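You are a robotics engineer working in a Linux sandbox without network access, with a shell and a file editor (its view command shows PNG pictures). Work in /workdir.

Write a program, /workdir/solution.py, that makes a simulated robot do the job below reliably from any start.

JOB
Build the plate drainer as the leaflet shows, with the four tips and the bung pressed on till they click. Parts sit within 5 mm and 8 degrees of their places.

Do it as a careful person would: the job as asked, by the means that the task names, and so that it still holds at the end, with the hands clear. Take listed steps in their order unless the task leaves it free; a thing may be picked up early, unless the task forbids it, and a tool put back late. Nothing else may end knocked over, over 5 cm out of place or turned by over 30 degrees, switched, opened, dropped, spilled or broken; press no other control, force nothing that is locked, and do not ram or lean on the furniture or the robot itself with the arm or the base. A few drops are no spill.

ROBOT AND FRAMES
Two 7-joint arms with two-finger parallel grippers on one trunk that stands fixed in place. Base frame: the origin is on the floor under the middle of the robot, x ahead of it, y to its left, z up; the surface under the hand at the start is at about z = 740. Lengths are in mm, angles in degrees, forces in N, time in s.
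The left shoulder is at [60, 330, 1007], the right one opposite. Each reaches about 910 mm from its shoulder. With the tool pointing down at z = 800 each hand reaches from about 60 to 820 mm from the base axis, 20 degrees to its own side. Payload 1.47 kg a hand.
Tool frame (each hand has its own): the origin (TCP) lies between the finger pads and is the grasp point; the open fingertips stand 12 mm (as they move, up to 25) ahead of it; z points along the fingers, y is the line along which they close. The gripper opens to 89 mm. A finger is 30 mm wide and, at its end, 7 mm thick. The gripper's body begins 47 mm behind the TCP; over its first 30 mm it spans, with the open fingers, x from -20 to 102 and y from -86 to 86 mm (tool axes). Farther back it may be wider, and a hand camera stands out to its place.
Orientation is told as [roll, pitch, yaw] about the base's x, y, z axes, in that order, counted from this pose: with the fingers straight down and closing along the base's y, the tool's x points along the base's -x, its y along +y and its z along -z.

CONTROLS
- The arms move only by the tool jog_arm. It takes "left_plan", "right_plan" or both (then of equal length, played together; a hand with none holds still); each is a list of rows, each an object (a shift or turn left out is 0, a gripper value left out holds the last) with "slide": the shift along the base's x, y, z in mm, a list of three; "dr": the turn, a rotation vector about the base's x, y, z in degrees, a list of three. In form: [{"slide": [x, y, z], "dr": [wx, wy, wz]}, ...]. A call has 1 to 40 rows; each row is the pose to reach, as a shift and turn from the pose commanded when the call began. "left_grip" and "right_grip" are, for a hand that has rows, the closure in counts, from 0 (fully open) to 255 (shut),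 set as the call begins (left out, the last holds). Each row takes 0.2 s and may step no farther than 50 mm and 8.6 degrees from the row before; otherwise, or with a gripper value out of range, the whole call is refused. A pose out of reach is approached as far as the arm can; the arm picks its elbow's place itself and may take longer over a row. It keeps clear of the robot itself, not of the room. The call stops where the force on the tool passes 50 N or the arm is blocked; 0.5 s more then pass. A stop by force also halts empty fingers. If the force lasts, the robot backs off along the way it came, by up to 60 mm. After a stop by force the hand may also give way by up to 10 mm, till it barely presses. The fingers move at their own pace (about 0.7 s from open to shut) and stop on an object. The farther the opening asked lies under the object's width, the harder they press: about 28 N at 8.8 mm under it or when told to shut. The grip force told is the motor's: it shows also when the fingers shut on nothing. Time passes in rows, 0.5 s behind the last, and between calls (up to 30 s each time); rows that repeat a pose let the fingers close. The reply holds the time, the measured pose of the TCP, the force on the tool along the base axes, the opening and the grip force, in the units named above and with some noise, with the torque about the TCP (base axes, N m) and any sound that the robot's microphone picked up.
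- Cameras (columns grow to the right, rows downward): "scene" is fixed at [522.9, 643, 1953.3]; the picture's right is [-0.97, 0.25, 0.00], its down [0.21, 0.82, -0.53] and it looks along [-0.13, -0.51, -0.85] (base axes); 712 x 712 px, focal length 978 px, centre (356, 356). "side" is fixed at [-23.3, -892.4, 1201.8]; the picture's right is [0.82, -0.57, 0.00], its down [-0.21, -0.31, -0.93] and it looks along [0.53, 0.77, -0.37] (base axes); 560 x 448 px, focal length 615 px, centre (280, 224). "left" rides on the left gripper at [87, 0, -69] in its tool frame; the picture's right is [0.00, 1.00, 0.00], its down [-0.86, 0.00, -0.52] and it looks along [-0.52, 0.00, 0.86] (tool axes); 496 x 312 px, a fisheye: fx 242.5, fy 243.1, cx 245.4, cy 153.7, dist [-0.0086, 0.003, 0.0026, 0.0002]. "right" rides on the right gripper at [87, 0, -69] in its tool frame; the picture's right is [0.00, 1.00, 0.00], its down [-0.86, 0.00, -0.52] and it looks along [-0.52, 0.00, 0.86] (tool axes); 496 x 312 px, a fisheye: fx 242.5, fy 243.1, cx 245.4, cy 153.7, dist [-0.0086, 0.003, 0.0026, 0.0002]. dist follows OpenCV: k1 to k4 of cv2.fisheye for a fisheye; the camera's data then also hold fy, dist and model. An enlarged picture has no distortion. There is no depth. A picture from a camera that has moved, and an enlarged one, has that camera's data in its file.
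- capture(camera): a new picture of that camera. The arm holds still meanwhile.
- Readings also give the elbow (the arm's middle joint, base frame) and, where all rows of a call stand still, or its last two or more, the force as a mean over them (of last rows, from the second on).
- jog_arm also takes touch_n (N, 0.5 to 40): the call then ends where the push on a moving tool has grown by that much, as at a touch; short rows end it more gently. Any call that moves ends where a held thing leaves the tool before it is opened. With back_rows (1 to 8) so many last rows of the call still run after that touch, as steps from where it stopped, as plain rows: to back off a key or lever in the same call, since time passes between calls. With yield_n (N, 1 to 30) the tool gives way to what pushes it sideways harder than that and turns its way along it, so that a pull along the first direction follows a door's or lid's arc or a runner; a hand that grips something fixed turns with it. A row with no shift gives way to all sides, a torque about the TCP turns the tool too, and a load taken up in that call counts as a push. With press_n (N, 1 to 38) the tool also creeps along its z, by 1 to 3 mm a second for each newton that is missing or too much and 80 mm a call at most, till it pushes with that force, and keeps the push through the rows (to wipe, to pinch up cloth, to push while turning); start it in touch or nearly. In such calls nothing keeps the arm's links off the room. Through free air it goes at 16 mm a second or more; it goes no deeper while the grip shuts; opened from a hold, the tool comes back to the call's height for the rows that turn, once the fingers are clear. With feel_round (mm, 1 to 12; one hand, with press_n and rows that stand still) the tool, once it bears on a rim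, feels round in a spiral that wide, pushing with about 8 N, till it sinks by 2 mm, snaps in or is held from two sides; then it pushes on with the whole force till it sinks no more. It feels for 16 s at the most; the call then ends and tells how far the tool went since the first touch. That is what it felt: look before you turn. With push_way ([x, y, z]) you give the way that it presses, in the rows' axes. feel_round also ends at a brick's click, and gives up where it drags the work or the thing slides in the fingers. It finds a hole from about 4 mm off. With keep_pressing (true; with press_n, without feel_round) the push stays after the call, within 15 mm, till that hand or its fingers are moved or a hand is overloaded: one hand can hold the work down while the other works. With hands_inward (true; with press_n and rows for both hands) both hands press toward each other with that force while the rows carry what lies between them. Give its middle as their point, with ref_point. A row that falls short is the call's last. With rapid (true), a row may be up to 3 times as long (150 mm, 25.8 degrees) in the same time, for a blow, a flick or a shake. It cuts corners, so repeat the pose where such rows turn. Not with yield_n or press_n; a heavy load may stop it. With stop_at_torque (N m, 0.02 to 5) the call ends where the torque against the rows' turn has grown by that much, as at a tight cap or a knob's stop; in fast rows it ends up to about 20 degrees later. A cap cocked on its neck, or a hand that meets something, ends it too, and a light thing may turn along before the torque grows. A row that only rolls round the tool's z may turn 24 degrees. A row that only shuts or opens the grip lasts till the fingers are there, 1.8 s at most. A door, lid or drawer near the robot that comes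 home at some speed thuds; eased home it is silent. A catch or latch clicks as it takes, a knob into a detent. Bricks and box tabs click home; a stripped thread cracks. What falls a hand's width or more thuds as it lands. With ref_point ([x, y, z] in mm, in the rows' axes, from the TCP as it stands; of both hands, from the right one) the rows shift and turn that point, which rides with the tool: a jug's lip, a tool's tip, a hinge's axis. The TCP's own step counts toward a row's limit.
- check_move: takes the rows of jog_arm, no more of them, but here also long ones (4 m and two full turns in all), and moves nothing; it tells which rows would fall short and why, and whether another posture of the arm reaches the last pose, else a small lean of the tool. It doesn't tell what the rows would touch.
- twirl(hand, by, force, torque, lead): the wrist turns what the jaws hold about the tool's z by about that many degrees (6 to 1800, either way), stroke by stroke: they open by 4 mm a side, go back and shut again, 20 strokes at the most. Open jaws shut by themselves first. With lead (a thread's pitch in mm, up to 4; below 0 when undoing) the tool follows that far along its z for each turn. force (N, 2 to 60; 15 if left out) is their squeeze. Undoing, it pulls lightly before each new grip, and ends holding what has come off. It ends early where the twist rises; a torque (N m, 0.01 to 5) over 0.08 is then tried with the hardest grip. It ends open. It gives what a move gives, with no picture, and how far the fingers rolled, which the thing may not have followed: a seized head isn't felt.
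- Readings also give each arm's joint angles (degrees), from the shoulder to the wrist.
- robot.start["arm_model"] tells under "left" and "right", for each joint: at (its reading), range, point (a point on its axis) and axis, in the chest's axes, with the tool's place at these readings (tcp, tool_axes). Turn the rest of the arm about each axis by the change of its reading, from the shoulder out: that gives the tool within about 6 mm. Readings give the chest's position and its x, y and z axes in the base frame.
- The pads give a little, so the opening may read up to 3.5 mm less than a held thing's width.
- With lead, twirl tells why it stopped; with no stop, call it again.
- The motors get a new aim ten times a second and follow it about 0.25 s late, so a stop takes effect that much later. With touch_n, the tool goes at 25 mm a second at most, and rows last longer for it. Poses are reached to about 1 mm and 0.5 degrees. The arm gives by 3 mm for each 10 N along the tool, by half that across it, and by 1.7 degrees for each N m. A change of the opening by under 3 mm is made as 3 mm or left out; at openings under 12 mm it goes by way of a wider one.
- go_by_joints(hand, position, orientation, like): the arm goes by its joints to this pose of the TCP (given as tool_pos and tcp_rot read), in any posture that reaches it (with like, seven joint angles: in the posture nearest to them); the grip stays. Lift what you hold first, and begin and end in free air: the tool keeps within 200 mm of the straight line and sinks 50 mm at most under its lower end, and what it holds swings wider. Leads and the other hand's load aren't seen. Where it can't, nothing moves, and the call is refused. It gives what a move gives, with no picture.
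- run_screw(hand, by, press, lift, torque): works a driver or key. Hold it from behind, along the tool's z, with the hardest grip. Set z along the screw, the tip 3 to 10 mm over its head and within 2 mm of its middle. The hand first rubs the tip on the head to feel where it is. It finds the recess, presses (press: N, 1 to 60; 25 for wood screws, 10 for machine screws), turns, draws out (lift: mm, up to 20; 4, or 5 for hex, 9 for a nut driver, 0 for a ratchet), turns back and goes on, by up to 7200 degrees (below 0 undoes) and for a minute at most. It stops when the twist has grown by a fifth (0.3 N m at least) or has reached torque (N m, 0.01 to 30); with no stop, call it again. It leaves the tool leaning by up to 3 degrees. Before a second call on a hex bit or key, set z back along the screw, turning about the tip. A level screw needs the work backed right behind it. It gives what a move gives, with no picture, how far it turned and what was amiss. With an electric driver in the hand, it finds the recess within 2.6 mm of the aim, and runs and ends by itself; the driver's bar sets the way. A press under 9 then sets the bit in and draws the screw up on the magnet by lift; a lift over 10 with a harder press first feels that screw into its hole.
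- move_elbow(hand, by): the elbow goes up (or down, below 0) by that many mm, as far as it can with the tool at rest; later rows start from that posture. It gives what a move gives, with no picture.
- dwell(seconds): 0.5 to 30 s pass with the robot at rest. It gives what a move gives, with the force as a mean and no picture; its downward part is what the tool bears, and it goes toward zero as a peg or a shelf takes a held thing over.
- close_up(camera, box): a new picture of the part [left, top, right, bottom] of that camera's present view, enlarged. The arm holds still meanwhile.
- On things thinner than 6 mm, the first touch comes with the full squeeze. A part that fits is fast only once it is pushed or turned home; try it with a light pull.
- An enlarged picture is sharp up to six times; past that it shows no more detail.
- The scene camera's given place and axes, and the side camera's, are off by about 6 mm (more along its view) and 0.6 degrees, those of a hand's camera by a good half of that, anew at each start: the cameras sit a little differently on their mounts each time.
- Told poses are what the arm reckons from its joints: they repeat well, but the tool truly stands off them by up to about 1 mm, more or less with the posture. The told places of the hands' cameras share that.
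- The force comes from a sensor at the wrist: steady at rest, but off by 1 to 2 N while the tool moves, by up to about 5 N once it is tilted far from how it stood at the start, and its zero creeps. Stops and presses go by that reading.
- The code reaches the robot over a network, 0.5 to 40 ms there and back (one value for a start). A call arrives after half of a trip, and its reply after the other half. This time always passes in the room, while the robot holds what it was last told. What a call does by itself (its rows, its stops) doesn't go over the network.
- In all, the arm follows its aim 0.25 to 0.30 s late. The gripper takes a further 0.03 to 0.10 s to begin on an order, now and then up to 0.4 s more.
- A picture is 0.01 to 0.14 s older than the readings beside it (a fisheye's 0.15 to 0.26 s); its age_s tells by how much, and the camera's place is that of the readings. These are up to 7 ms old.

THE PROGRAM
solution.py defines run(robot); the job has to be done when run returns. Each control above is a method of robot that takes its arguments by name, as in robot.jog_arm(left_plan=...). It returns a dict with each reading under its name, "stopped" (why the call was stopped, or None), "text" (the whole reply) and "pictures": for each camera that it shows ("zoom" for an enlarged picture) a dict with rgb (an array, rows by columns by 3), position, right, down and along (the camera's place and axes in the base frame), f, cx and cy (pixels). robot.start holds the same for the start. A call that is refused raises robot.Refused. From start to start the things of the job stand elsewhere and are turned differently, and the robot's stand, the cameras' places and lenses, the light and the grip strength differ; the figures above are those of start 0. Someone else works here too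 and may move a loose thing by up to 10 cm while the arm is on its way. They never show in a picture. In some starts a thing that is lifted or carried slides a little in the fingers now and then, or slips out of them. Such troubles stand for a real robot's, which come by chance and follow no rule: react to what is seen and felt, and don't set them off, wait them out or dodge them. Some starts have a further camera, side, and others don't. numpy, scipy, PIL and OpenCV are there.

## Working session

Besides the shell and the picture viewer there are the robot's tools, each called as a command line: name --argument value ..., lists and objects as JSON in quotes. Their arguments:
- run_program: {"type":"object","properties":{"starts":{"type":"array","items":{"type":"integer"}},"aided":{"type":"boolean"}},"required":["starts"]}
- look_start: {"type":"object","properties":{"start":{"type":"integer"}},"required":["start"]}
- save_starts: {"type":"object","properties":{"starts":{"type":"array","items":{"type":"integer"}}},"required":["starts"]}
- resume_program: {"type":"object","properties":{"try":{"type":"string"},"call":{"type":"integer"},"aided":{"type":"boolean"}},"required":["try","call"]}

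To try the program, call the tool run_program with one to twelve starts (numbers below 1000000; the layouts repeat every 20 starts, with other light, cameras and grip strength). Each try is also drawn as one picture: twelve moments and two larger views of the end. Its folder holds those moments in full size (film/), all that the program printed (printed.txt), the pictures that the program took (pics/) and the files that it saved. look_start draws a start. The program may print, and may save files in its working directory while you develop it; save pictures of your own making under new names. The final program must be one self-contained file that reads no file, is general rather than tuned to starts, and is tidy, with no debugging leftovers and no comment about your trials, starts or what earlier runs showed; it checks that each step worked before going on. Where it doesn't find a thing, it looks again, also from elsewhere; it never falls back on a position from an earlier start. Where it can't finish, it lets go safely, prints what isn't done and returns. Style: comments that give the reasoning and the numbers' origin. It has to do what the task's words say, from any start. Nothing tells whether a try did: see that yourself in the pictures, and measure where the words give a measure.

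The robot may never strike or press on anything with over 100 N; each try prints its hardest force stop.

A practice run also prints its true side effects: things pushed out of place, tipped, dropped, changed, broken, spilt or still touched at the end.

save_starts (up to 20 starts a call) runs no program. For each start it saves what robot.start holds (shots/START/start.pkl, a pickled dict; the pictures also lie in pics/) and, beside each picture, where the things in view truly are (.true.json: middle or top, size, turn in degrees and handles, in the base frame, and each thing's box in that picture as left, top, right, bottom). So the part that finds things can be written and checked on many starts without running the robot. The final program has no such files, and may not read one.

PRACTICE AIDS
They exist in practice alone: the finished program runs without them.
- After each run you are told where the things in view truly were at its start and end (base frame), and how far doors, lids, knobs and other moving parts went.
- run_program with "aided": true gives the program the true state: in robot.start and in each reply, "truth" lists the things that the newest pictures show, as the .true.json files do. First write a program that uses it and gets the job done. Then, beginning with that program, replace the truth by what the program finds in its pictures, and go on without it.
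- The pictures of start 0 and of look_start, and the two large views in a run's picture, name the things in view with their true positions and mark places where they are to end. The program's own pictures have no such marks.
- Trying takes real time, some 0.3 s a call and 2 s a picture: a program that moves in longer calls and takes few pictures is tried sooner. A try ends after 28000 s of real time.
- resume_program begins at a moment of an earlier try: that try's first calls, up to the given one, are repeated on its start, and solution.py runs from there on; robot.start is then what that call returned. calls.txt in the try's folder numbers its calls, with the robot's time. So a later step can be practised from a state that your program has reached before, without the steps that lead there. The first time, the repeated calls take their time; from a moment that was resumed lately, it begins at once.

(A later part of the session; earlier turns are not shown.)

View /workdir/tmp/a.png

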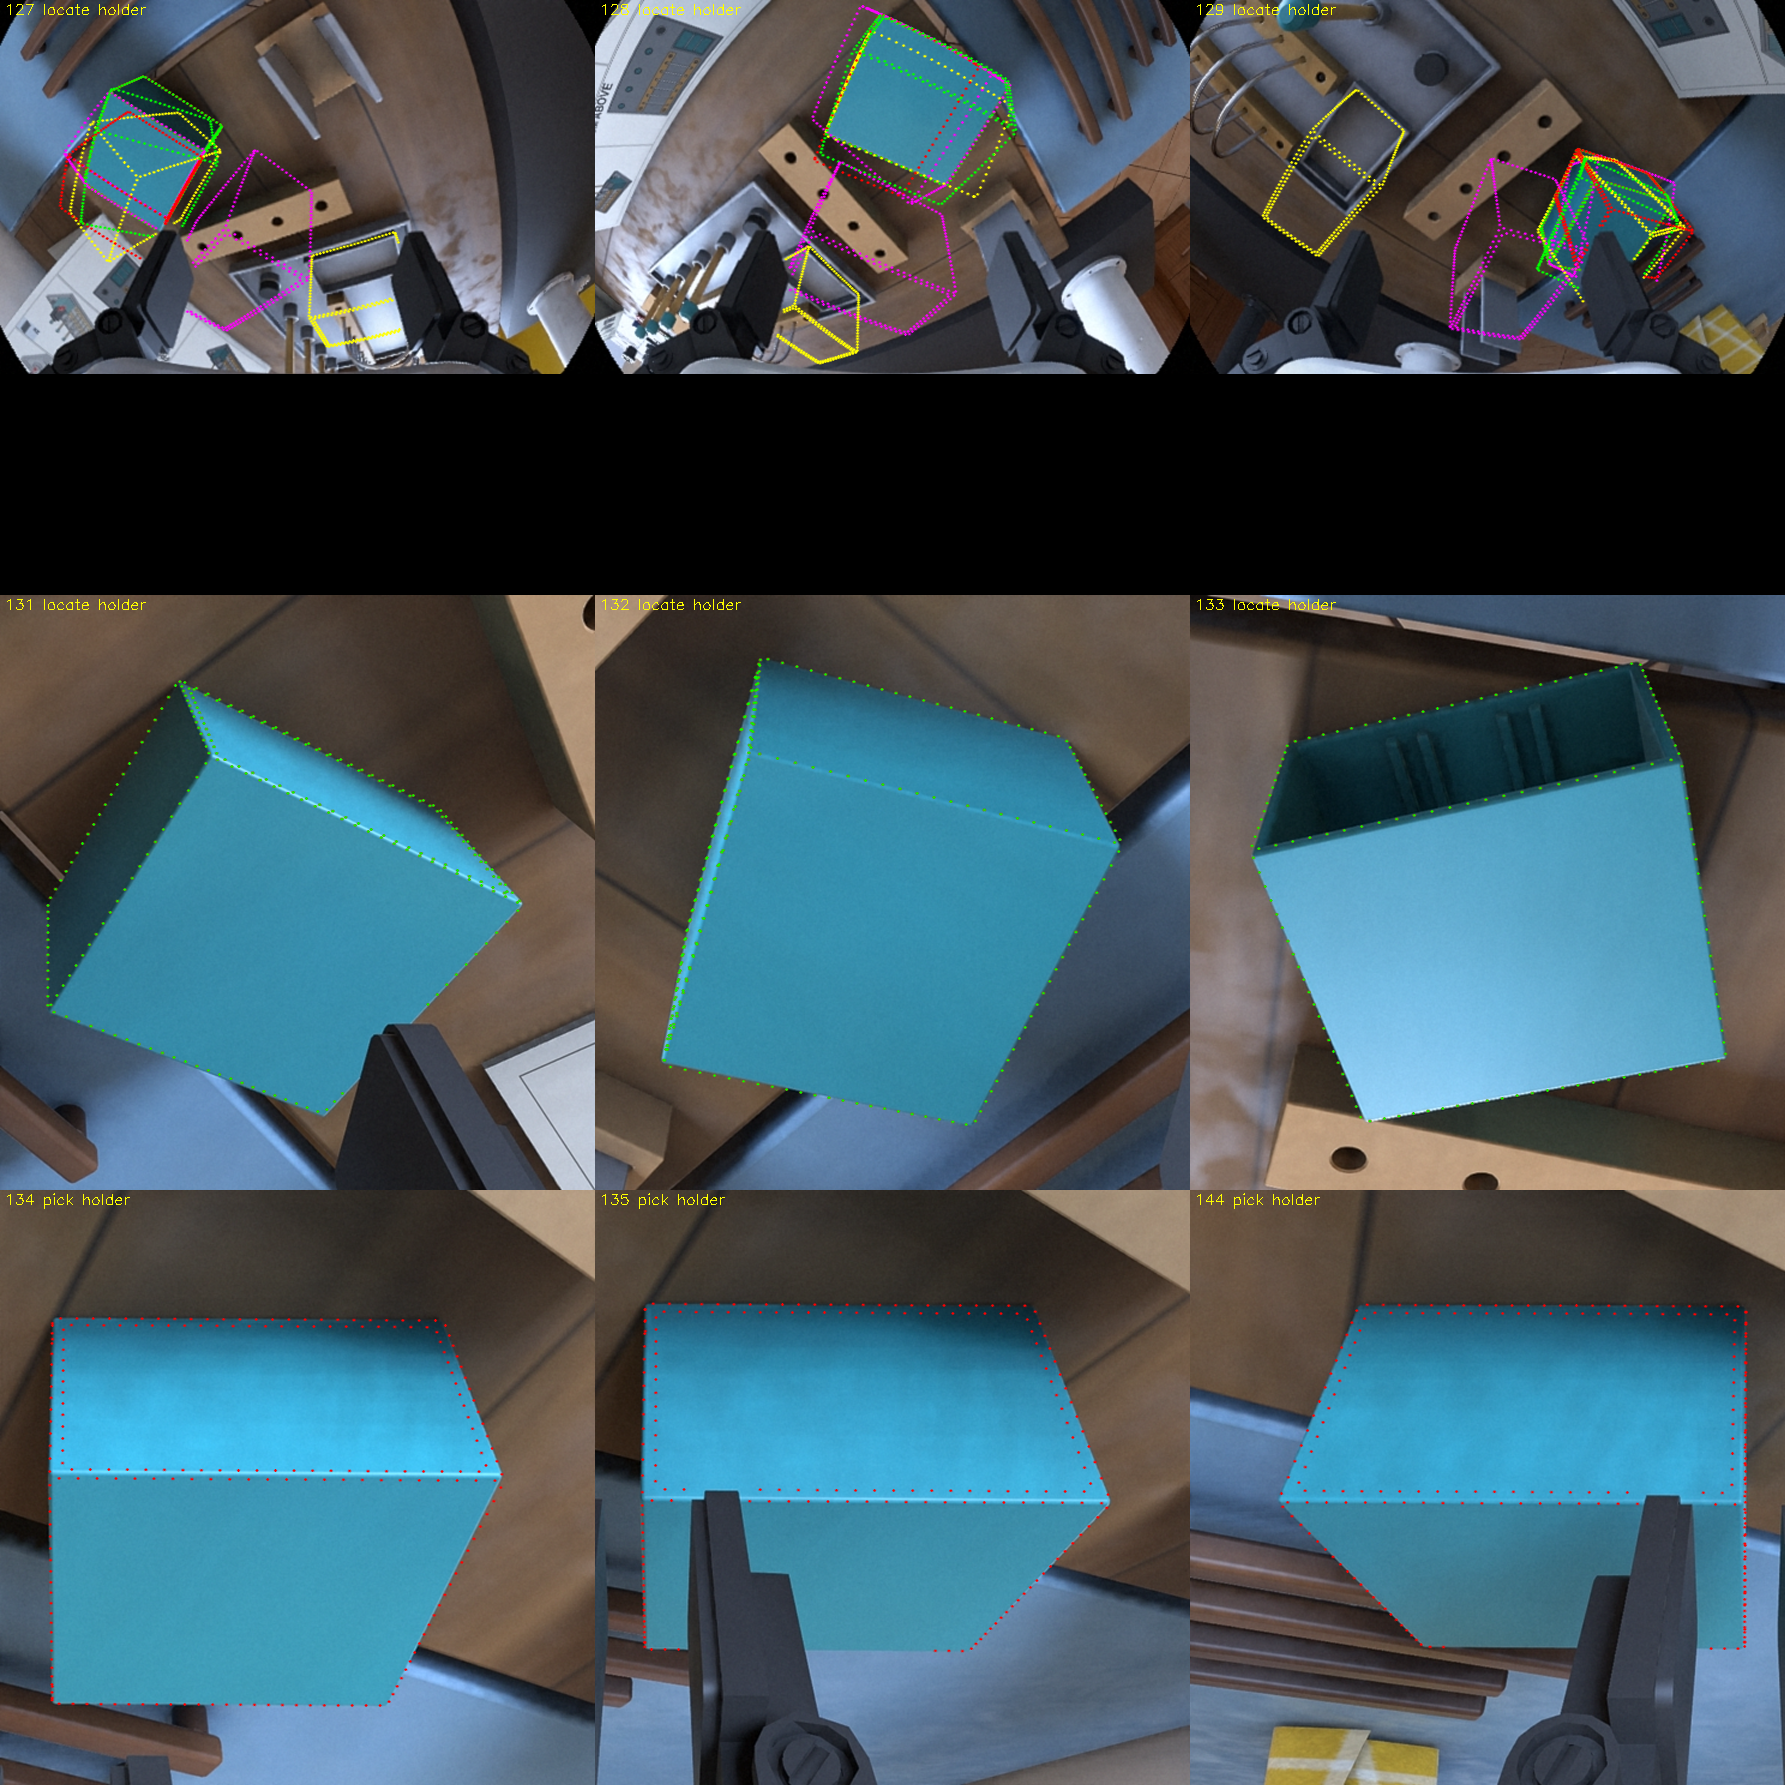

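```bash
cd /workdir; cat src/p2c_hunt.py; grep -n "class Outline" -A150 src/p2_view.py
```

```text
# ---------------------------------------------------------------- finding a part that fell

class Volume:
    """What several wide views show of a lost part in the space round a place; all that is known is left out.

    Each voxel holds a matrix M, such that t M t tells how well an edge along t is seen there, and
    how much of the part's colour is seen there.
    """
    STEP = 3.0

    def __init__(self, views, place, kind, scene):
        self.kind, self.scene, self.terrain = kind, scene, widened(scene.terrain(), 5)
        self.shells = [kind.shape.shell(grow, 60) for grow in (-2.5, 6)]
        self.corner = np.array([place[0] - 156, place[1] - 156, TABLE - 3])
        points = self.corner + self.STEP * np.moveaxis(np.indices((105, 105, 50)), 0, -1)
        total = 0
        for view in views:
            pixels = np.float32(view.project(points)).reshape(105, -1, 2)
            total = total + np.dstack([cv2.remap(layer, pixels, None, cv2.INTER_LINEAR) for layer in self.layers_of(view)])
        total = total.reshape(105, 105, 50, -1)
        total = total[..., :-1] / np.maximum(total[..., -1:], 0.6 * len(views))
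        self.edges, self.colour = total[..., :9].reshape(105, 105, 50, 3, 3), total[..., 9]

    def layers_of(self, view):
        known, colour = self.scene.known(), self.kind.colour
        rays, eye = view.rays(), view.camera[:3, 3]
        ground = eye + rays * (TABLE - eye[2]) / np.minimum(rays[..., 2:], -0.05)
        clear = view.clear_of([thing.points for thing in known if thing.kind is LEAFLET])  # it pictures all the parts
        clear *= 1 - read(widened(self.scene.clutter, 8), ground)
        dx, dy, noise = slopes_of(view.rgb)
        xx, yy, xy = (cv2.GaussianBlur((a * b).sum(2), (0, 0), 0.8) for a, b in ((dx, dx), (dy, dy), (dx, dy)))
        strength = clear * np.hypot(xx - yy, 2 * xy) / (xx + yy + (2 * noise) ** 2)
        share = clear * colour_shares(view.rgb, view.hand.grey).get(colour, 0.0)
        for thing in known:
            for pixel in Outline(view, thing.kind.shape, thing.pose, thing.pose, []).pixels:
                cv2.circle(strength, np.rint(pixel).astype(int), 2, 0, -1)
            if thing.kind.colour == colour:
                cv2.fillConvexPoly(share, cv2.convexHull(np.rint(view.project(thing.points)).astype(np.int32)), 0)
        # An edge in the picture lies in a plane through the camera; M favours the directions in that plane.
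        angle = np.arctan2(2 * xy, xx - yy)[..., None] / 2
        normal = unit(np.cross(rays, np.gradient(rays, axis=0) * np.cos(angle) - np.gradient(rays, axis=1) * np.sin(angle)))
        matrix = strength[..., None, None] * (np.eye(3) - 3 * normal[..., None] * normal[..., None, :])
        layers = [*np.moveaxis(matrix.reshape(*strength.shape, 9), 2, 0), share, clear]
        return [cv2.GaussianBlur(np.float32(layer), (0, 0), 1.6) for layer in layers]

    def voxels(self, points):
        index = np.clip(np.rint((points - self.corner) / self.STEP).astype(int), 0, np.array(self.colour.shape) - 1)
        return tuple(np.moveaxis(index, -1, 0))

    def score(self, edges, poses):
        """How well these outline points match at each pose. Sinking into the table or floating in the air counts against it."""
        points, tangents = apply(poses, edges[:, :3]), edges[:, 3:6] @ np.swapaxes(poses[:, :3, :3], 1, 2)
        rim = points + edges[:, 6:] * unit(np.cross(tangents, Z))  # all views are from above
        score = np.einsum('npi,npij,npj->n', tangents, self.edges[self.voxels(rim)], tangents, optimize=True) / len(edges)
        if self.kind.colour:  # its colour should fill it and end round it
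            inner, outer = (self.colour[self.voxels(apply(poses, shell))] for shell in self.shells)
            score = 0.7 * (score + inner.mean(1) - (outer ** 2).mean(1))
        floating = np.maximum(-lift_needed(self.terrain, rim) - 9, 0)
        return score - 0.03 * np.maximum(TABLE - 2 - rim[..., 2].min(1), 0) - 0.01 * floating

    def guesses(self, count):
        """Lay the shape along strong edges in all ways, then improve the best poses by ever smaller random steps."""
        shape, random = self.kind.shape, np.random.default_rng(0)
        edges = shape.edges[random.permutation(len(shape.edges))[:70]]
        strength = norm(self.edges, axis=(3, 4)) / 2.45 + 0.4 * self.colour
        peaks = np.argwhere((strength == maximum_filter(strength, 3)) & (strength > 0.1))
        peaks = peaks[np.argsort(-strength[tuple(peaks.T)])[:300]]
        if not len(peaks):
            return []
        # Views from above leave the vertical always possible, so level directions get a head start.
        along = np.linalg.eigh(self.edges[tuple(peaks.T)] - 0.1 * np.outer(Z, Z))[1][..., 2]
        n = 40000
        peak, edge = random.integers(len(peaks), size=n), shape.edges[random.integers(len(shape.edges), size=n)]
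        direction = unit(along[peak] * random.choice([-1, 1], (n, 1)) * np.c_[np.ones((n, 2)), random.integers(2, size=n)])
        turn = Rotation.from_rotvec(direction * random.uniform(0, 2 * np.pi, (n, 1))) \
            * Rotation.from_rotvec(np.pi * unit(direction + edge[:, 3:6]))
        middles = self.corner + self.STEP * peaks[peak] + turn.apply(shape.middle - edge[:, :3])

        def poses_of(turn, middles):
            poses = np.tile(np.eye(4), (len(middles), 1, 1))
            poses[:, :3, :3], poses[:, :3, 3] = turn.as_matrix(), middles - turn.apply(shape.middle)
            return poses

        score = self.score(edges[:35], poses_of(turn, middles))
        for keep, shift in ((1000, 5), (500, 4), (250, 3), (200, 3), (150, 2), (100, 2), (100, 1), (100, 1)):
            best = np.repeat(np.argsort(-score)[:keep], 16)
            step = shift * random.normal(size=(keep, 16, 6)) * random.random((keep, 16, 1))
            step[:, 0] = 0
            step = step.reshape(-1, 6)
            turn = turn[best] * Rotation.from_rotvec(step[:, 3:] / np.maximum(shape.reach, 8))
            middles = middles[best] + step[:, :3]
            score = self.score(edges, poses_of(turn, middles))
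            best = score.reshape(keep, 16).argmax(1) + 16 * np.arange(keep)
            turn, middles, score = turn[best], middles[best], score[best]
        poses, found = poses_of(turn, middles), []
        for k in np.argsort(-score):
            if len(found) < count and all(norm(middles[k] - middles[other]) > 10 for other in found):
                found.append(k)
        return [(score[k], poses[k]) for k in found]


def fit_fallen(kind, T, views, scene, shift, twins=()):
    """The best fit near `T`, of the part itself and of each of these other ways to lie."""
    shape = kind.shape
    if twins is ANY_SIDE:
        T = pose(apply(T, shape.middle) - shape.middle)
    play = np.r_[(shift,) * 3, np.minimum(np.degrees(shift / shape.reach), 12)] * (1, 1, 1, 1, 1, kind.turns == 2)
    starts = [T @ kind.turned(*twin) for twin in itertools.product([(0, 0, 0), *twins], kind.slides)] if twins else [T]
    fits = [Fit(shape, start, views, play, others=scene.others()) for start in starts]
    for fit in fits:  # the drain's boss would pass for a bung that is sunk in the floor
        fit.support = fit.support * (fit.seen > 12) - 0.08 * max(scene.sunk(shape, fit.pose) - 3, 0)
    # Of those that fit about equally well, the right one explains most edges: the holder's inner rim, say.
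    top = max(fit.support for fit in fits)
    return max((fit for fit in fits if fit.support > top - 0.1), key=lambda fit: (fit.support - 0.55 * top) * fit.seen)
76:class Outline:
77-    """What one view should show of a shape: pixels, normals, and how a change of pose shifts them."""
78-
79-    def __init__(self, view, shape, T, axes, others):
80-        eye = view.camera[:3, 3]
81-        own_eye = apply(inv(T), eye)
82-        own = shape.outline(own_eye)
83-        points = apply(T, own)
84-        pixels = view.project(points)
85-        keep = np.flatnonzero(view.inside(pixels))
86-        if shape is not view.gripper:
87-            keep = keep[~view.behind_fingers(points[keep])]
88-            for other, where in [(shape, T), *others]:
89-                if other.opaque:
90-                    back = inv(where)
91-                    keep = keep[~other.hides(apply(back, points[keep]), apply(back, eye))]
92-        points, pixels = points[keep], pixels[keep]
93-        slope = np.stack([view.project(points + 0.1 * axis) - pixels for axis in np.eye(3)], 2) / 0.1
94-        tangents = np.einsum('nij,nj->ni', slope, shape.edges[keep, 3:6] @ T[:3, :3].T)
95-        normals = unit(tangents[:, ::-1] * (-1, 1))
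96-        push = np.einsum('ni,nij->nj', normals, slope)
97-        scale = norm(push, axis=1)
98-        keep = norm(tangents, axis=1) > 0.2 * scale  # an edge seen end on has no direction
99-        moment = np.radians(np.cross(points - axes[:3, 3], push))
100-        self.view, self.pixels, self.normals, self.scale = view, pixels[keep], normals[keep], scale[keep]
101-        self.shifts = np.c_[push @ axes[:3, :3], moment @ axes[:3, :3]][keep]
102-
103-    def nearest_edges(self, reach):
104-        """Pixels from each point to the best edge within `reach` mm of it, and how clear that edge is."""
105-        limit = np.maximum(reach * self.scale, 1.5)[:, None]
106-        offsets = np.arange(-np.ceil(limit.max()) - 1, np.ceil(limit.max()) + 1.1, 0.5)
107-        steep, likeness = self.view.profiles(self.pixels, self.normals, offsets)
108-        a, b, c, offsets = steep[:, :-2], steep[:, 1:-1], steep[:, 2:], offsets[1:-1]
109-        likeness = likeness[:, 1:-1] * ((b >= a) & (b > c) & (abs(offsets) < 1.4 * limit))
110-        best = np.arange(len(b)), (likeness * np.sqrt(b) * np.exp(-(offsets / limit) ** 2)).argmax(1)
111-        between = 0.25 * (a - c)[best] / np.minimum((a - 2 * b + c)[best], -1e-6)
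112-        return offsets[best[1]] + np.clip(between, -0.25, 0.25), likeness[best]
113-
114-
115-class Fit:
116-    """The pose near `T` at which a shape matches the views best.
117-
118-    `play` is how far it may be off (one standard deviation): shifts along and turns about `axes`.
119-    `support` is the share of the expected outline that is really there, and `information` the
120-    inverse covariance that the pictures alone give.
121-    """
122-
123-    def __init__(self, shape, T, views, play, axes=None, others=()):
124-        self.axes = T @ pose(shape.edges[:, :3].mean(0)) if axes is None else axes
125-        self.shape, self.first, self.views, self.others = shape, T, views, others
126-        self.play, self.change = np.maximum(play, 1e-3), np.zeros(6)
127-        self.support, self.seen, self.information = 0.0, 0, np.zeros((6, 6))
128-        self.sample()
129-        for reach in (1.6, 1.1, 0.8, 0.7):
130-            self.refine(reach)
131-
132-    @property
133-    def pose(self):
134-        return self.axes @ pose(self.change[:3], self.change[3:]) @ inv(self.axes) @ self.first
135-
136-    def outlines(self):
137-        T, axes = self.pose, self.axes @ pose(self.change[:3])
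138-        found = [Outline(view, self.shape, T, axes, self.others) for view in self.views]
139-        return [outline for outline in found if len(outline.pixels) > 3]
140-
141-    def sample(self):
142-        """Try poses all over the play, so that refining does not settle on a neighbouring edge."""
143-        tables = []
144-        for o in self.outlines():
145-            span = int(min(3 * norm(o.shifts * self.play, axis=1).max(), 150)) + 3
146-            few = slice(None, None, 1 + len(o.pixels) // 400)
147-            likeness = o.view.profiles(o.pixels[few], o.normals[few], np.arange(-span, span + 1.0))[1]
148-            tables.append((likeness, o.shifts[few], span, np.median(o.scale)))
149-        random = np.random.default_rng(0)
150-        for spread, blur in ((1.2, 0.8), (0.5, 0.5), (0.2, 0.3)) if tables else ():
151-            tries = np.vstack([self.change, self.change + spread * self.play * random.normal(size=(2500, 6))])
152-            score = []
153-            for likeness, shifts, span, scale in tables:
154-                smooth = cv2.GaussianBlur(likeness, (0, 1), max(blur * scale, 0.7))
155-                columns = np.clip(np.rint(tries @ shifts.T).astype(int) + span, 0, 2 * span)
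156-                score.append(smooth[np.arange(len(shifts)), columns])
157-            self.change = tries[(np.hstack(score).mean(1) - 0.003 * ((tries / self.play) ** 2).sum(1)).argmax()]
158-
159-    def refine(self, reach):
160-        outlines = self.outlines()
161-        if not outlines:
162-            return
163-        offset, clear = map(np.concatenate, zip(*(o.nearest_edges(reach) for o in outlines)))
164-        shifts, scale = np.vstack([o.shifts for o in outlines]), np.concatenate([o.scale for o in outlines])
165-        # Neighbouring points share their errors (chamfers, blur), so each counts as good to 0.6 mm only.
166-        trust = clear / (1 + (0.6 * scale) ** 2)
167-        step = np.zeros(6)
168-        for _ in range(6):
169-            miss = (offset - shifts @ step) / np.maximum(0.35 * reach * scale, 0.5)
170-            weighted = shifts.T * trust / (1 + miss ** 2)
171-            self.information = weighted @ shifts
172-            step = np.linalg.solve(self.information + np.diag(self.play ** -2.0),
173-                                   weighted @ offset - self.change / self.play ** 2)
174-        self.change = self.change + step
175-        self.seen, self.support = len(clear), np.mean(clear / (1 + (miss / 2.5) ** 4))
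176-
177-
178-def shift_over_hole(view, shape, T, hole):
179-    """How far a part at `T` truly is from there, judged by how much of a rail's dark hole it covers.
180-
181-    Chrome mirrors whatever is behind it, so a hoop's leg has a clear outline only against a hole.
182-    Returns the level shift, or None where the leg's end is not in front of the hole.
183-    """
184-    step, eye = 0.15, view.camera[:3, 3]
185-    across = np.arange(-45, 46) * step
186-    offsets = np.dstack([*np.meshgrid(across, across), np.zeros((91, 91))])
187-    radius = norm(offsets, axis=2)
188-    light = cv2.remap(np.float32(view.rgb).mean(2), np.float32(view.project(hole + offsets)), None, cv2.INTER_LINEAR)
189-    bright = (2 * ramp(light / np.median(light[radius > 4.5]), 0.4, 0.75) - 1) * (radius < 2.6)
190-    covered = shape.hides(apply(inv(T), hole + offsets.reshape(-1, 3)), apply(inv(T), eye), grow=0)
191-    score = cv2.matchTemplate(np.float32(2 * covered - 1).reshape(91, 91), np.float32(bright[27:-27, 27:-27]), cv2.TM_CCORR)
192-    row, column = np.unravel_index(score.argmax(), score.shape)
193-    if score.max() < 0.75 * (radius < 2.6).sum() or abs(bright.sum()) > 0.85 * (radius < 2.6).sum():
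194-        return None
195-    return step * np.array([27 - column, 27 - row, 0])
```

```bash
cd /workdir; grep -n "def locate" -B2 -A95 src/p6_job.py; grep -n "class Shape" -A95 src/p1_geom.py
```

```text
214-        thing.put(found[0], None)
215-
216:    def locate(self, part):
217-        """Find a part that fell or was moved, however it lies: near where it was, then ever farther from there.
218-
219-        Wide pictures give guesses and enlarged ones test them. A part that is really there gets a support
220-        over 0.6 unless it is half hidden, the hoop's mirroring wire over 0.5; holes, shadows and rims get less.
221-        """
222-        kind, best, sure = part.kind, (0.0, None), 0.5 if part.kind is HOOP else 0.6
223-        places = np.array(list(itertools.product((300, 500, 700), range(-400, 401, 200))))
224-        places = sorted(places[read(widened(self.scene.safe, 70), places) > 0], key=lambda at: norm(at - part.middle[:2]))
225-        for place, sides in [(part.middle[:2], 4), (part.middle[:2], 5), *((place, 4) for place in places)]:
226-            for score, T in self.guesses(part, place, self.circle(np.r_[place, TABLE + 20], sides))[:3]:
227-                close = self.close_looks(kind, T)
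228-                for shift in (2.5, 1.5):
229-                    fit = fit_fallen(kind, T, close, self.scene, shift, kind.twins)
230-                    T = fit.pose
231-                foreign = read(self.scene.clutter, apply(T, kind.shape.middle))  # there it may well be a look-alike
232-                if self.scene.has_room_for(kind, T):
233-                    if fit.support > sure + 0.12 * foreign:
234-                        return self.note(part, T)
235-                    if not foreign:
236-                        best = max(best, (fit.support + score / 2, T), key=lambda pair: pair[0])
237-            if best[0] > 0.72 and sides == 5:
238-                break
239-        if best[0] <= 0.72:
240-            raise Hopeless(f'the {kind.name} is nowhere to be seen')
241-        return self.note(part, best[1])
242-
243-    def guesses(self, part, place, views):
244-        """The (score, pose) at which the views may show a lost part, best first.
245-
246-        It may well be where it was let go, or have dropped into a seat or back into its stand.
247-        """
248-        if len(views) < 2:
249-            return []
250-        kind = part.kind
251-        likely = [part.pose, part.origin] + [seat.pose for seat in self.scene.open_seats() if seat.kind is kind and all(seat.hosts)]
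252-        guesses = Volume(views, place, kind, self.scene).guesses(6) + [(0.4, T) for T in likely if norm(T[:2, 3] - place) < 150]
253-        fits = [(score, fit_fallen(kind, T, views, self.scene, 2.5)) for score, T in guesses if score > 0.22]
254-        return [(score, fit.pose) for score, fit in sorted(fits, key=lambda pair: -pair[0] - pair[1].support)
255-                if score + fit.support > 0.75 and self.scene.has_room_for(kind, fit.pose)]
256-
257-    def note(self, part, T):
258-        """Where a lost part was found: it may have dropped right into a seat, or stand as it did."""
259-        part.lost = False
260-        T = raised(T, min(self.scene.sunk(part.kind.shape, T), 3))  # its height is what looks from above tell worst
261-        for seat in self.scene.open_seats():
262-            if seat.kind is part.kind and all(seat.hosts) and seat.holds(T):
263-                return seat.take(part)
264-        part.fallen = tilt_of(T) > 5 or abs(T[2, 3] - TABLE) > 2.5
265-        if part.kind.turns == 24 and tilt_of(T) % 175 > 5:  # any roll is as good: let a pinch's axis be level
266-            T = frame(T[:3, 3], unit(np.cross(Z, T[:3, 2])), T[:3, 2])
267-        part.put(T, None)
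268-
269-
270-# ---------------------------------------------------------------- the job
271-
272-# Offsets for new tries at a hole: along the pads, which a hand's camera tells worst, and across them.
273-# The narrowest hole, a divider's slot, leaves 1 mm at each end and 0.8 mm at each side.
274-NUDGES = [(0, 0), (0, 0), (0, 0), (1.5, 0), (-1.5, 0), (0, 0.8), (0, -0.8), (3, 0), (-3, 0), (0, 0)]
275-
276-
277-class Job(Scout):
278-    # ---- picking up and setting down
279-
280-    def sight(self, hand, part):
281-        """Measure a part that is to be picked; it or its stand may have been moved."""
282-        stand = part.parent
283-        if stand is not None and not self.measure_on_table(stand, [hand.look()], 0.35):
284-            self.find_again(stand)
285-            raise Trouble(f'the {stand.kind.name} had been moved')
286-        views = [hand.look(part.points)]
287-        if part.fallen:
288-            there = self.measure(part, views, (0.6, 0.6, 0.6, 0.6, 0.6, 0.6), 0.3)
289-        elif stand is None:
290-            there = self.measure_on_table(part, views, 0.4)
291-        else:
292-            there = self.measure(part, views, (0.6, 0.6, 0.3, 0.8, 0.8, 0.7), 0.4)
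293-        if not there:
294-            part.lost = True
295-            raise Trouble(f'the {part.kind.name} is not where it was')
296-
297-    def grab(self, hand, part, grasp):
298-        """Shut the fingers on a part. They draw it into their middle plane; along them it stays where it was seen."""
299-        x, _, z, _, pitch, _ = twist(inv(hand.pose) @ part.pose @ grasp.tool)
300-        hand.grip(0)
301-        if not max(grasp.width - 3.5, 1.5) < hand.opening < grasp.width + 2.5:
302-            hand.grip(grasp.opening)
303-            raise Trouble(f'the fingers did not shut on the {part.kind.name}')
304-        if part.grasp is None:
305-            part.origin = part.pose
306-        part.local, part.parent = pose((x, 0, z), (0, pitch, 0)) @ inv(grasp.tool), hand
307-        part.grasp, part.tries = grasp, 0
308-
309-    def check_hold(self, part):
310-        if part.parent.opening < part.grasp.width / 2:
311-            raise Trouble(f'the {part.kind.name} slipped out')
101:class Shape:
102-    """Outline points to match in pictures, and solids that hide things and stand in the way.
103-
104-    A row of `edges` is a point, its tangent and a radius: the outline of a round rod lies
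105-    that far beside its axis. A row of `solids` is a middle, three half sizes and the number of
106-    axes in which it is round: 0 for a box, 2 for an upright cylinder, 3 for a ball.
107-    """
108-
109-    def __init__(self, spacing=4.0, opaque=True):
110-        self.spacing, self.opaque = spacing, opaque
111-        self.edges, self.solids = np.zeros((0, 7)), np.zeros((0, 7))
112-
113-    def curve(self, points, tangents, radius=0.0):
114-        for side in (radius, -radius) if radius else (0.0,):
115-            rows = np.c_[points, np.broadcast_to(tangents, points.shape), np.full(len(points), side)]
116-            self.edges = np.vstack([self.edges, rows])
117-
118-    def line(self, a, b, radius=0.0):
119-        a, along = np.array(a, float), np.subtract(b, a)
120-        n = max(2, round(norm(along) / self.spacing))
121-        self.curve(a + (np.arange(n)[:, None] + 0.5) / n * along, along / norm(along), radius)
122-
123-    def ring(self, x, y, z, radius):
124-        n = max(12, round(2 * np.pi * radius / min(self.spacing, 2.5)))
125-        a = (np.arange(n) + 0.5) * 2 * np.pi / n
126-        self.curve(np.c_[x + radius * np.cos(a), y + radius * np.sin(a), z + 0 * a], np.c_[-np.sin(a), np.cos(a), 0 * a])
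127-
128-    def rect(self, x, y, z, half_x, half_y):
129-        for s in (1, -1):
130-            self.line((x - half_x, y + s * half_y, z), (x + half_x, y + s * half_y, z))
131-            self.line((x + s * half_x, y - half_y, z), (x + s * half_x, y + half_y, z))
132-
133-    def solid(self, x, y, half_x, half_y, z0, z1, round_in=0):
134-        self.solids = np.vstack([self.solids, (x, y, (z0 + z1) / 2, half_x, half_y, (z1 - z0) / 2, round_in)])
135-
136-    def corners(self, x, y, half_x, half_y, z0, z1):
137-        for u, v in itertools.product((x - half_x, x + half_x), (y - half_y, y + half_y)):
138-            self.line((u, v, z0), (u, v, z1))
139-
140-    def block(self, x, y, half_x, half_y, z0, z1):
141-        self.rect(x, y, z0, half_x, half_y)
142-        self.rect(x, y, z1, half_x, half_y)
143-        self.corners(x, y, half_x, half_y, z0, z1)
144-        self.solid(x, y, half_x, half_y, z0, z1)
145-
146-    def walls(self, x, y, half_x, half_y, z0, z1, thickness):
147-        self.rect(x, y, z1, half_x, half_y)
148-        self.rect(x, y, z1, half_x - thickness, half_y - thickness)
149-        for s in (1, -1):
150-            self.solid(x + s * (half_x - thickness / 2), y, thickness / 2, half_y, z0, z1)
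151-            self.solid(x, y + s * (half_y - thickness / 2), half_x, thickness / 2, z0, z1)
152-
153-    def rod(self, x, y, radius, z0, z1):
154-        self.line((x, y, z0), (x, y, z1), radius)
155-        self.solid(x, y, radius, radius, z0, z1, 2)
156-
157-    def outline(self, eye):
158-        """The outline points as seen from `eye`, in the shape's own frame."""
159-        return self.edges[:, :3] + self.edges[:, 6:] * unit(np.cross(self.edges[:, 3:6], eye - self.edges[:, :3]))
160-
161-    def underside(self, T):
162-        """The outline points of the shape at `T`, those of round rods at their lowest."""
163-        slope = self.edges[:, 3:6] @ T[2, :3]
164-        return apply(T, self.edges[:, :3]) - np.outer(abs(self.edges[:, 6]) * np.sqrt(abs(1 - slope ** 2)), (0, 0, 1))
165-
166-    @functools.cached_property
167-    def boxes(self):
168-        """The eight corners of each solid's bounding box."""
169-        return self.solids[:, None, :3] + self.solids[:, None, 3:6] * list(itertools.product((-1, 1), repeat=3))
170-
171-    @functools.cached_property
172-    def bounds(self):
173-        return np.array([self.boxes.min((0, 1)), self.boxes.max((0, 1))])
174-
175-    @property
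176-    def middle(self):
177-        return self.bounds.mean(0)
178-
179-    @property
180-    def reach(self):
181-        """How far it extends from each of the three axes through its middle."""
182-        half = self.bounds[1] - self.middle
183-        return np.sqrt(half @ half - half ** 2)
184-
185-    def hides(self, points, eye, grow=-0.15):
186-        """Which points lie behind a solid; shrunk a little, a solid does not hide its own edges."""
187-        half, is_round = self.solids[:, 3:6] + grow, np.arange(3) < self.solids[:, 6:]
188-        start, ray = points[:, None] - self.solids[:, :3], (eye - points)[:, None] + 1e-9
189-        a, b = (-half - start) / ray, (half - start) / ray
190-        enter, leave = np.minimum(a, b).max(2), np.maximum(a, b).min(2)
191-        start, ray = start * is_round, ray * is_round
192-        square = (ray ** 2).sum(2) + 1e-9  # for a box the chord comes out endless
193-        nearest = -(start * ray).sum(2) / square
194-        chord = np.sqrt(np.maximum(nearest ** 2 + (half[:, 0] ** 2 - (start ** 2).sum(2)) / square, 0))
195-        return (np.maximum(np.maximum(enter, nearest - chord), 0) < np.minimum(np.minimum(leave, nearest + chord), 1)).any(1)
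196-
```

```bash
cd /workdir; cat tmp/b1.py; sed -n 1,215p src/p6_job.py
```

```text
import sys; sys.path.insert(0, "/workdir"); from dev.off import *
import sys
def setup(d):
    H, V = load(d)
    j, S = job_at(d, 0)
    for v in V: pass
    for name, h in H.items():
        h.grey = S['grey'][name]
        h.mount = [v for v in V[:S['view']] if v.hand is h][-1].e['mount']
    return H, V, j, S
if __name__ == '__main__':
  for d in sys.argv[1:]:
    d = 'runs/' + d
    H, V, j, S = setup(d)
    L = open(d + '/log.txt').read()
    sv = [v for v in V[:S['view']] if v.tag.startswith('survey') or v.n < 2]
    print(d, [(v.n, v.tag) for v in V[:S['view']]])
    others = [(t.kind.shape, t.pose) for t in j.scene.things if t.kind not in (BUNG, TIP)]
    for m, f in search(BUNG.look, sv, 8, others): print('  %.2f %.2f' % (m, f.support), np.round(f.pose[:3, 3]))


# ---------------------------------------------------------------- getting about and finding things

# Survey places (x, y to the hand's own side, lean): the first two see the whole table, the rest see behind things.
SURVEY = [(540, 330, 31), (390, 380, 10)]
SECOND_SURVEY = [(380, 170, 10), (600, 170, 20), (580, 490, 20)]


class Scout:
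    """Moves the hands about the table and keeps the scene true to it."""

    def __init__(self, robot):
        state = dict(robot.start)
        self.hands = [Hand(robot, name, state) for name in ('left', 'right')]
        self.scene, self.base = Scene(), None
        self.planner = Planner(self.scene, self.hands)

    def above(self, hand, T):
        return cruising(T, np.vstack([bulk_of(hand, self.scene.held_by(hand)), (-16, 0, 26), (16, 0, 26)]))

    def rise(self, hand):
        T = self.above(hand, hand.aim)
        if T[2, 3] > hand.aim[2, 3] + 3:
            hand.travel(T, step=30)

    def park(self, hand):
        if hand.missed(hand.rest) > 20:
            self.rise(hand)
            if hand.can_follow(rows := self.way(hand, hand.rest)):
                hand.travel(hand.rest, rows=rows)
        if hand.strained or hand.missed(hand.rest) > 20:
            hand.unwind()

    def refresh(self, hand):
        self.park(hand)
        hand.unwind()

    def other(self, hand):
        return self.hands[hand is self.hands[0]]

    def take_turn(self, hand):
        self.park(self.other(hand))

    def way(self, hand, goal):
        """Rows over everything to `goal`; nearer to the robot where the leaflet or the other hand is too close."""
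        start, bulk = hand.aim, np.vstack([hand_bulk(89)[::7], bulk_of(hand, self.scene.held_by(hand))])
        tall = [(thing.kind.shape, thing.pose) for thing in self.scene.things if thing.kind is LEAFLET]
        tall.append((hand_shape(round(self.other(hand).opening)), self.other(hand).pose))

        def room(way):
            points = apply(np.array(hand.rows(way, 45)), bulk).reshape(-1, 3)
            return min(gap_to(shape, apply(inv(T), points)) for shape, T in tall)

        ways = [[goal]]
        for back in (0, 50, 100):
            x = min(start[0, 3], goal[0, 3]) - back
            ways.append([flat(x - T[0, 3], 0, 0) @ T for T in (start, goal)] + [goal])
        return hand.rows(ways[0] if room(ways[0]) == 14 else max(ways, key=room), 45)

    def fly(self, hand, goal, opening=None):
        """An arm that falls short of a row strays from its way, so each way is checked first."""
        self.rise(hand)
        if not hand.can_follow(rows := self.way(hand, goal)):
            self.refresh(hand)
            if not hand.can_follow(rows := self.way(hand, goal)):
                raise Trouble(f'the {hand.name} hand cannot get there')
        hand.travel(goal, rows=rows, opening=opening)

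    def survey(self, places):
        views = []
        for hand in self.hands:
            self.take_turn(hand)
            for x, y, lean in places:
                self.fly(hand, tool_pose((x, y * hand.side, 1030), 0, lean), opening=None if self.scene.held_by(hand) else 89)
                views.append(hand.look())
        return views

    def circle(self, target, count, points=None):
        """Pictures of a place from several sides, by the free hand that gets round it best."""
        tours = {hand: [self.planner.viewpoint(hand, target, 45 + 360 * k / count) for k in range(count)]
                 for hand in self.hands if self.scene.held_by(hand) is None}
        hand, views = min(tours, key=lambda hand: sum(cost for cost, _ in tours[hand]) + 2 * (abs(hand.pose[1, 3]) > 480)), []
        stops = sorted([T for _, T in tours[hand] if T is not None], key=hand.roll)
        self.take_turn(hand)
        for T in stops[::-1 if hand.roll(hand.aim) > 0 else 1]:
            try:
                self.fly(hand, T, opening=89)
            except Trouble:
                continue  # the other sides will do
            views.append(hand.look(points))
        return views

    def close_looks(self, kind, T):
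        return self.circle(apply(T, kind.shape.middle), 3, apply(T, kind.shape.edges[:, :3]))

    def find(self, kind, count, views, ignore=()):
        """Poses of up to `count` things of a kind. If the views do not show them all, more are added to them."""
        others = self.scene.others(*[t for t in self.scene.things if t in ignore or t.parent in ignore])
        least = kind.look.merit - 0.35 * bool(ignore)  # one that is sought anew has parts all over it
        for places in (SECOND_SURVEY, None):
            if kind is BUNG:
                found = self.tell_bung(search(kind.look, views, 4, others))
            else:
                found = [fit.pose for merit, fit in search(kind.look, views, count, others)
                         if merit > least - (0 if places else 0.15)]
            if len(found) == count or not places:
                return found
            views += self.survey(places)

    def tell_bung(self, guesses):
        """Other dark things of its size lie about, and in a shadow it is fainter than they are. In enlarged
        looks from three sides it gets a support over 0.7, a knurled nut of its width under 0.6."""
        best = (0.63, [])
        for merit, guess in guesses:
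            if best[0] < 0.7 and merit > BUNG.look.merit:
                close = self.close_looks(BUNG, guess.pose)
                fit = Fit(BUNG.shape, guess.pose, close, (2.5, 2.5, 0.6, 0.15, 0.15, 0), others=guess.others)
                best = max(best, (fit.support, [fit.pose]), key=lambda pair: pair[0])
        return best[1]

    def find_base(self, hand):
        """From above the table's middle, else from nearer and farther and to either side."""
        for x, y in ((470, 60), (400, -120), (580, 0), (470, 250)):
            self.fly(hand, hand.within_reach(tool_pose((x, y * hand.side, 1030), 0, 15)))
            view = hand.look()
            for _, fit in search(BASE.look, [view], 1, []):
                fit = Fit(BASE.shape, fit.pose, [view], (4, 4, 4, 0.6, 0.6, 1))
                if fit.support > 0.6:
                    return flat(*fit.pose[:2, 3], TABLE, yaw_of(fit.pose)), view
        raise Trouble('the base was not found')

    def calibrate(self, hand):
        """Look at the base from three sides and at the fingers against its plain floor."""
        self.take_turn(hand)
        told = hand.mount
        for _ in range(4):
            hand.mount = told
            base, overview = self.find_base(hand)
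            sides = [tool_pose(base[:3, 3] + (0, 0, 165), yaw_of(base) + turn) for turn in (0, 180, 90, 270)]
            lengthways = min(sides[:2], key=lambda T: abs(hand.roll(T))) @ pose((30, 0, 0))
            sights = []
            for T in sorted(sorted(sides, key=lambda T: abs(hand.roll(T)))[:3], key=hand.roll) + [lengthways]:
                self.fly(hand, hand.within_reach(T), opening=89)
                sights.append([hand.look()])
            if Fit(BASE.shape, base, sights[-1], (4, 4, 4, 0.6, 0.6, 1)).support < 0.6:
                continue
            hand.travel(raised(hand.aim, -65))
            sights[-1], fingers = [hand.look()], []
            for opening in (89, 37):
                hand.grip(opening)
                edges = gripper_shape(hand.opening).edges[:, :3]
                parts = [edges] if opening < 50 else [edges[edges[:, 1] > 0], edges[edges[:, 1] < 0]]
                fingers.append([hand.look(apply(hand.pose, part)) for part in parts])
            base, _ = calibrate(hand, base, sights, [])
            base, agreed = calibrate(hand, base, sights, fingers)
            if agreed:
                floor = overview.project(apply(base, [(x, y, FLOOR) for x in range(-110, 50, 20) for y in range(-60, 30, 20)]))
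                floor = floor[overview.inside(floor)].astype(int)
                hand.grey = np.median(overview.rgb[floor[:, 1], floor[:, 0]], axis=0) + 4
                return base, overview
        raise Trouble(f'the {hand.name} camera could not be calibrated on the base')

    def take_stock(self):
        views = [View(hand, hand.lens) for hand in self.hands]
        for hand in self.hands:
            self.refresh(hand)
        views += self.survey(SURVEY)
        for hand in self.hands[::-1]:
            base, overview = self.calibrate(hand)
            views.append(overview)
        self.base = Thing(BASE, base)
        self.scene.things, self.scene.steps = [self.base], leaflet_steps(self.base)
        self.find_missing(views)
        for seats in self.scene.steps:  # fill each row from its far end, so that no part has to pass those that are in
            parts = self.scene.loose(seats[0].kind)
            if parts and seats[0].kind in (HOOP, PRONG, RAIL):
                source = apply(inv(base), parts[0].middle)
                seats.sort(key=lambda seat: -norm(seat.locals[0][:2, 3] - source[:2]))

    def find_missing(self, views):
        """Search for all of the kit that is not known yet: big things first, as they hide the small ones."""
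        for kind, count, part, slots in KIT:
            missing = count - sum(thing.kind is kind for thing in self.scene.things)
            for T in self.find(kind, missing, views) if missing else ():
                thing = Thing(kind, T)
                self.scene.things += [thing] + [Thing(part, flat(x, y, STAND_FLOOR), thing) for x, y in slots]
        self.scene.map_table(views)

    def around(self, thing):
        """The (shape, pose) of all that may hide a thing."""
        others = self.scene.others(thing) + [(gripper_shape(hand.opening), hand.pose) for hand in self.hands]
        return [(shape, T) for shape, T in others if norm(T[:3, 3] - thing.middle) < 330]

    def measure(self, thing, views, play, least, start=None):
        """Fit a thing where it should be, turning about its foot. True, and its pose is updated, if it is there."""
        T = thing.pose if start is None else start
        axes = None if thing.fallen else T
        fit = Fit(thing.kind.shape, T, views, np.array(play) * (1, 1, 1, 1, 1, thing.kind.turns == 2), axes, self.around(thing))
        there = fit.seen > 12 and fit.support > least
        if there:
            thing.put(fit.pose, thing.parent)
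        return there

    def measure_on_table(self, thing, views, least):
        level = flat(*thing.pose[:2, 3], TABLE, yaw_of(thing.pose))
        return self.measure(thing, views, (2, 2, 0.6, 0.15, 0.15, 1), least, level)

    def find_again(self, thing):
        """The base or a stand is not where it was: search the table anew."""
        found = self.find(thing.kind, 1, self.survey(SURVEY), [thing])
        if not found:
            raise Hopeless(f'the {thing.kind.name} was not found again')
        thing.put(found[0], None)
```

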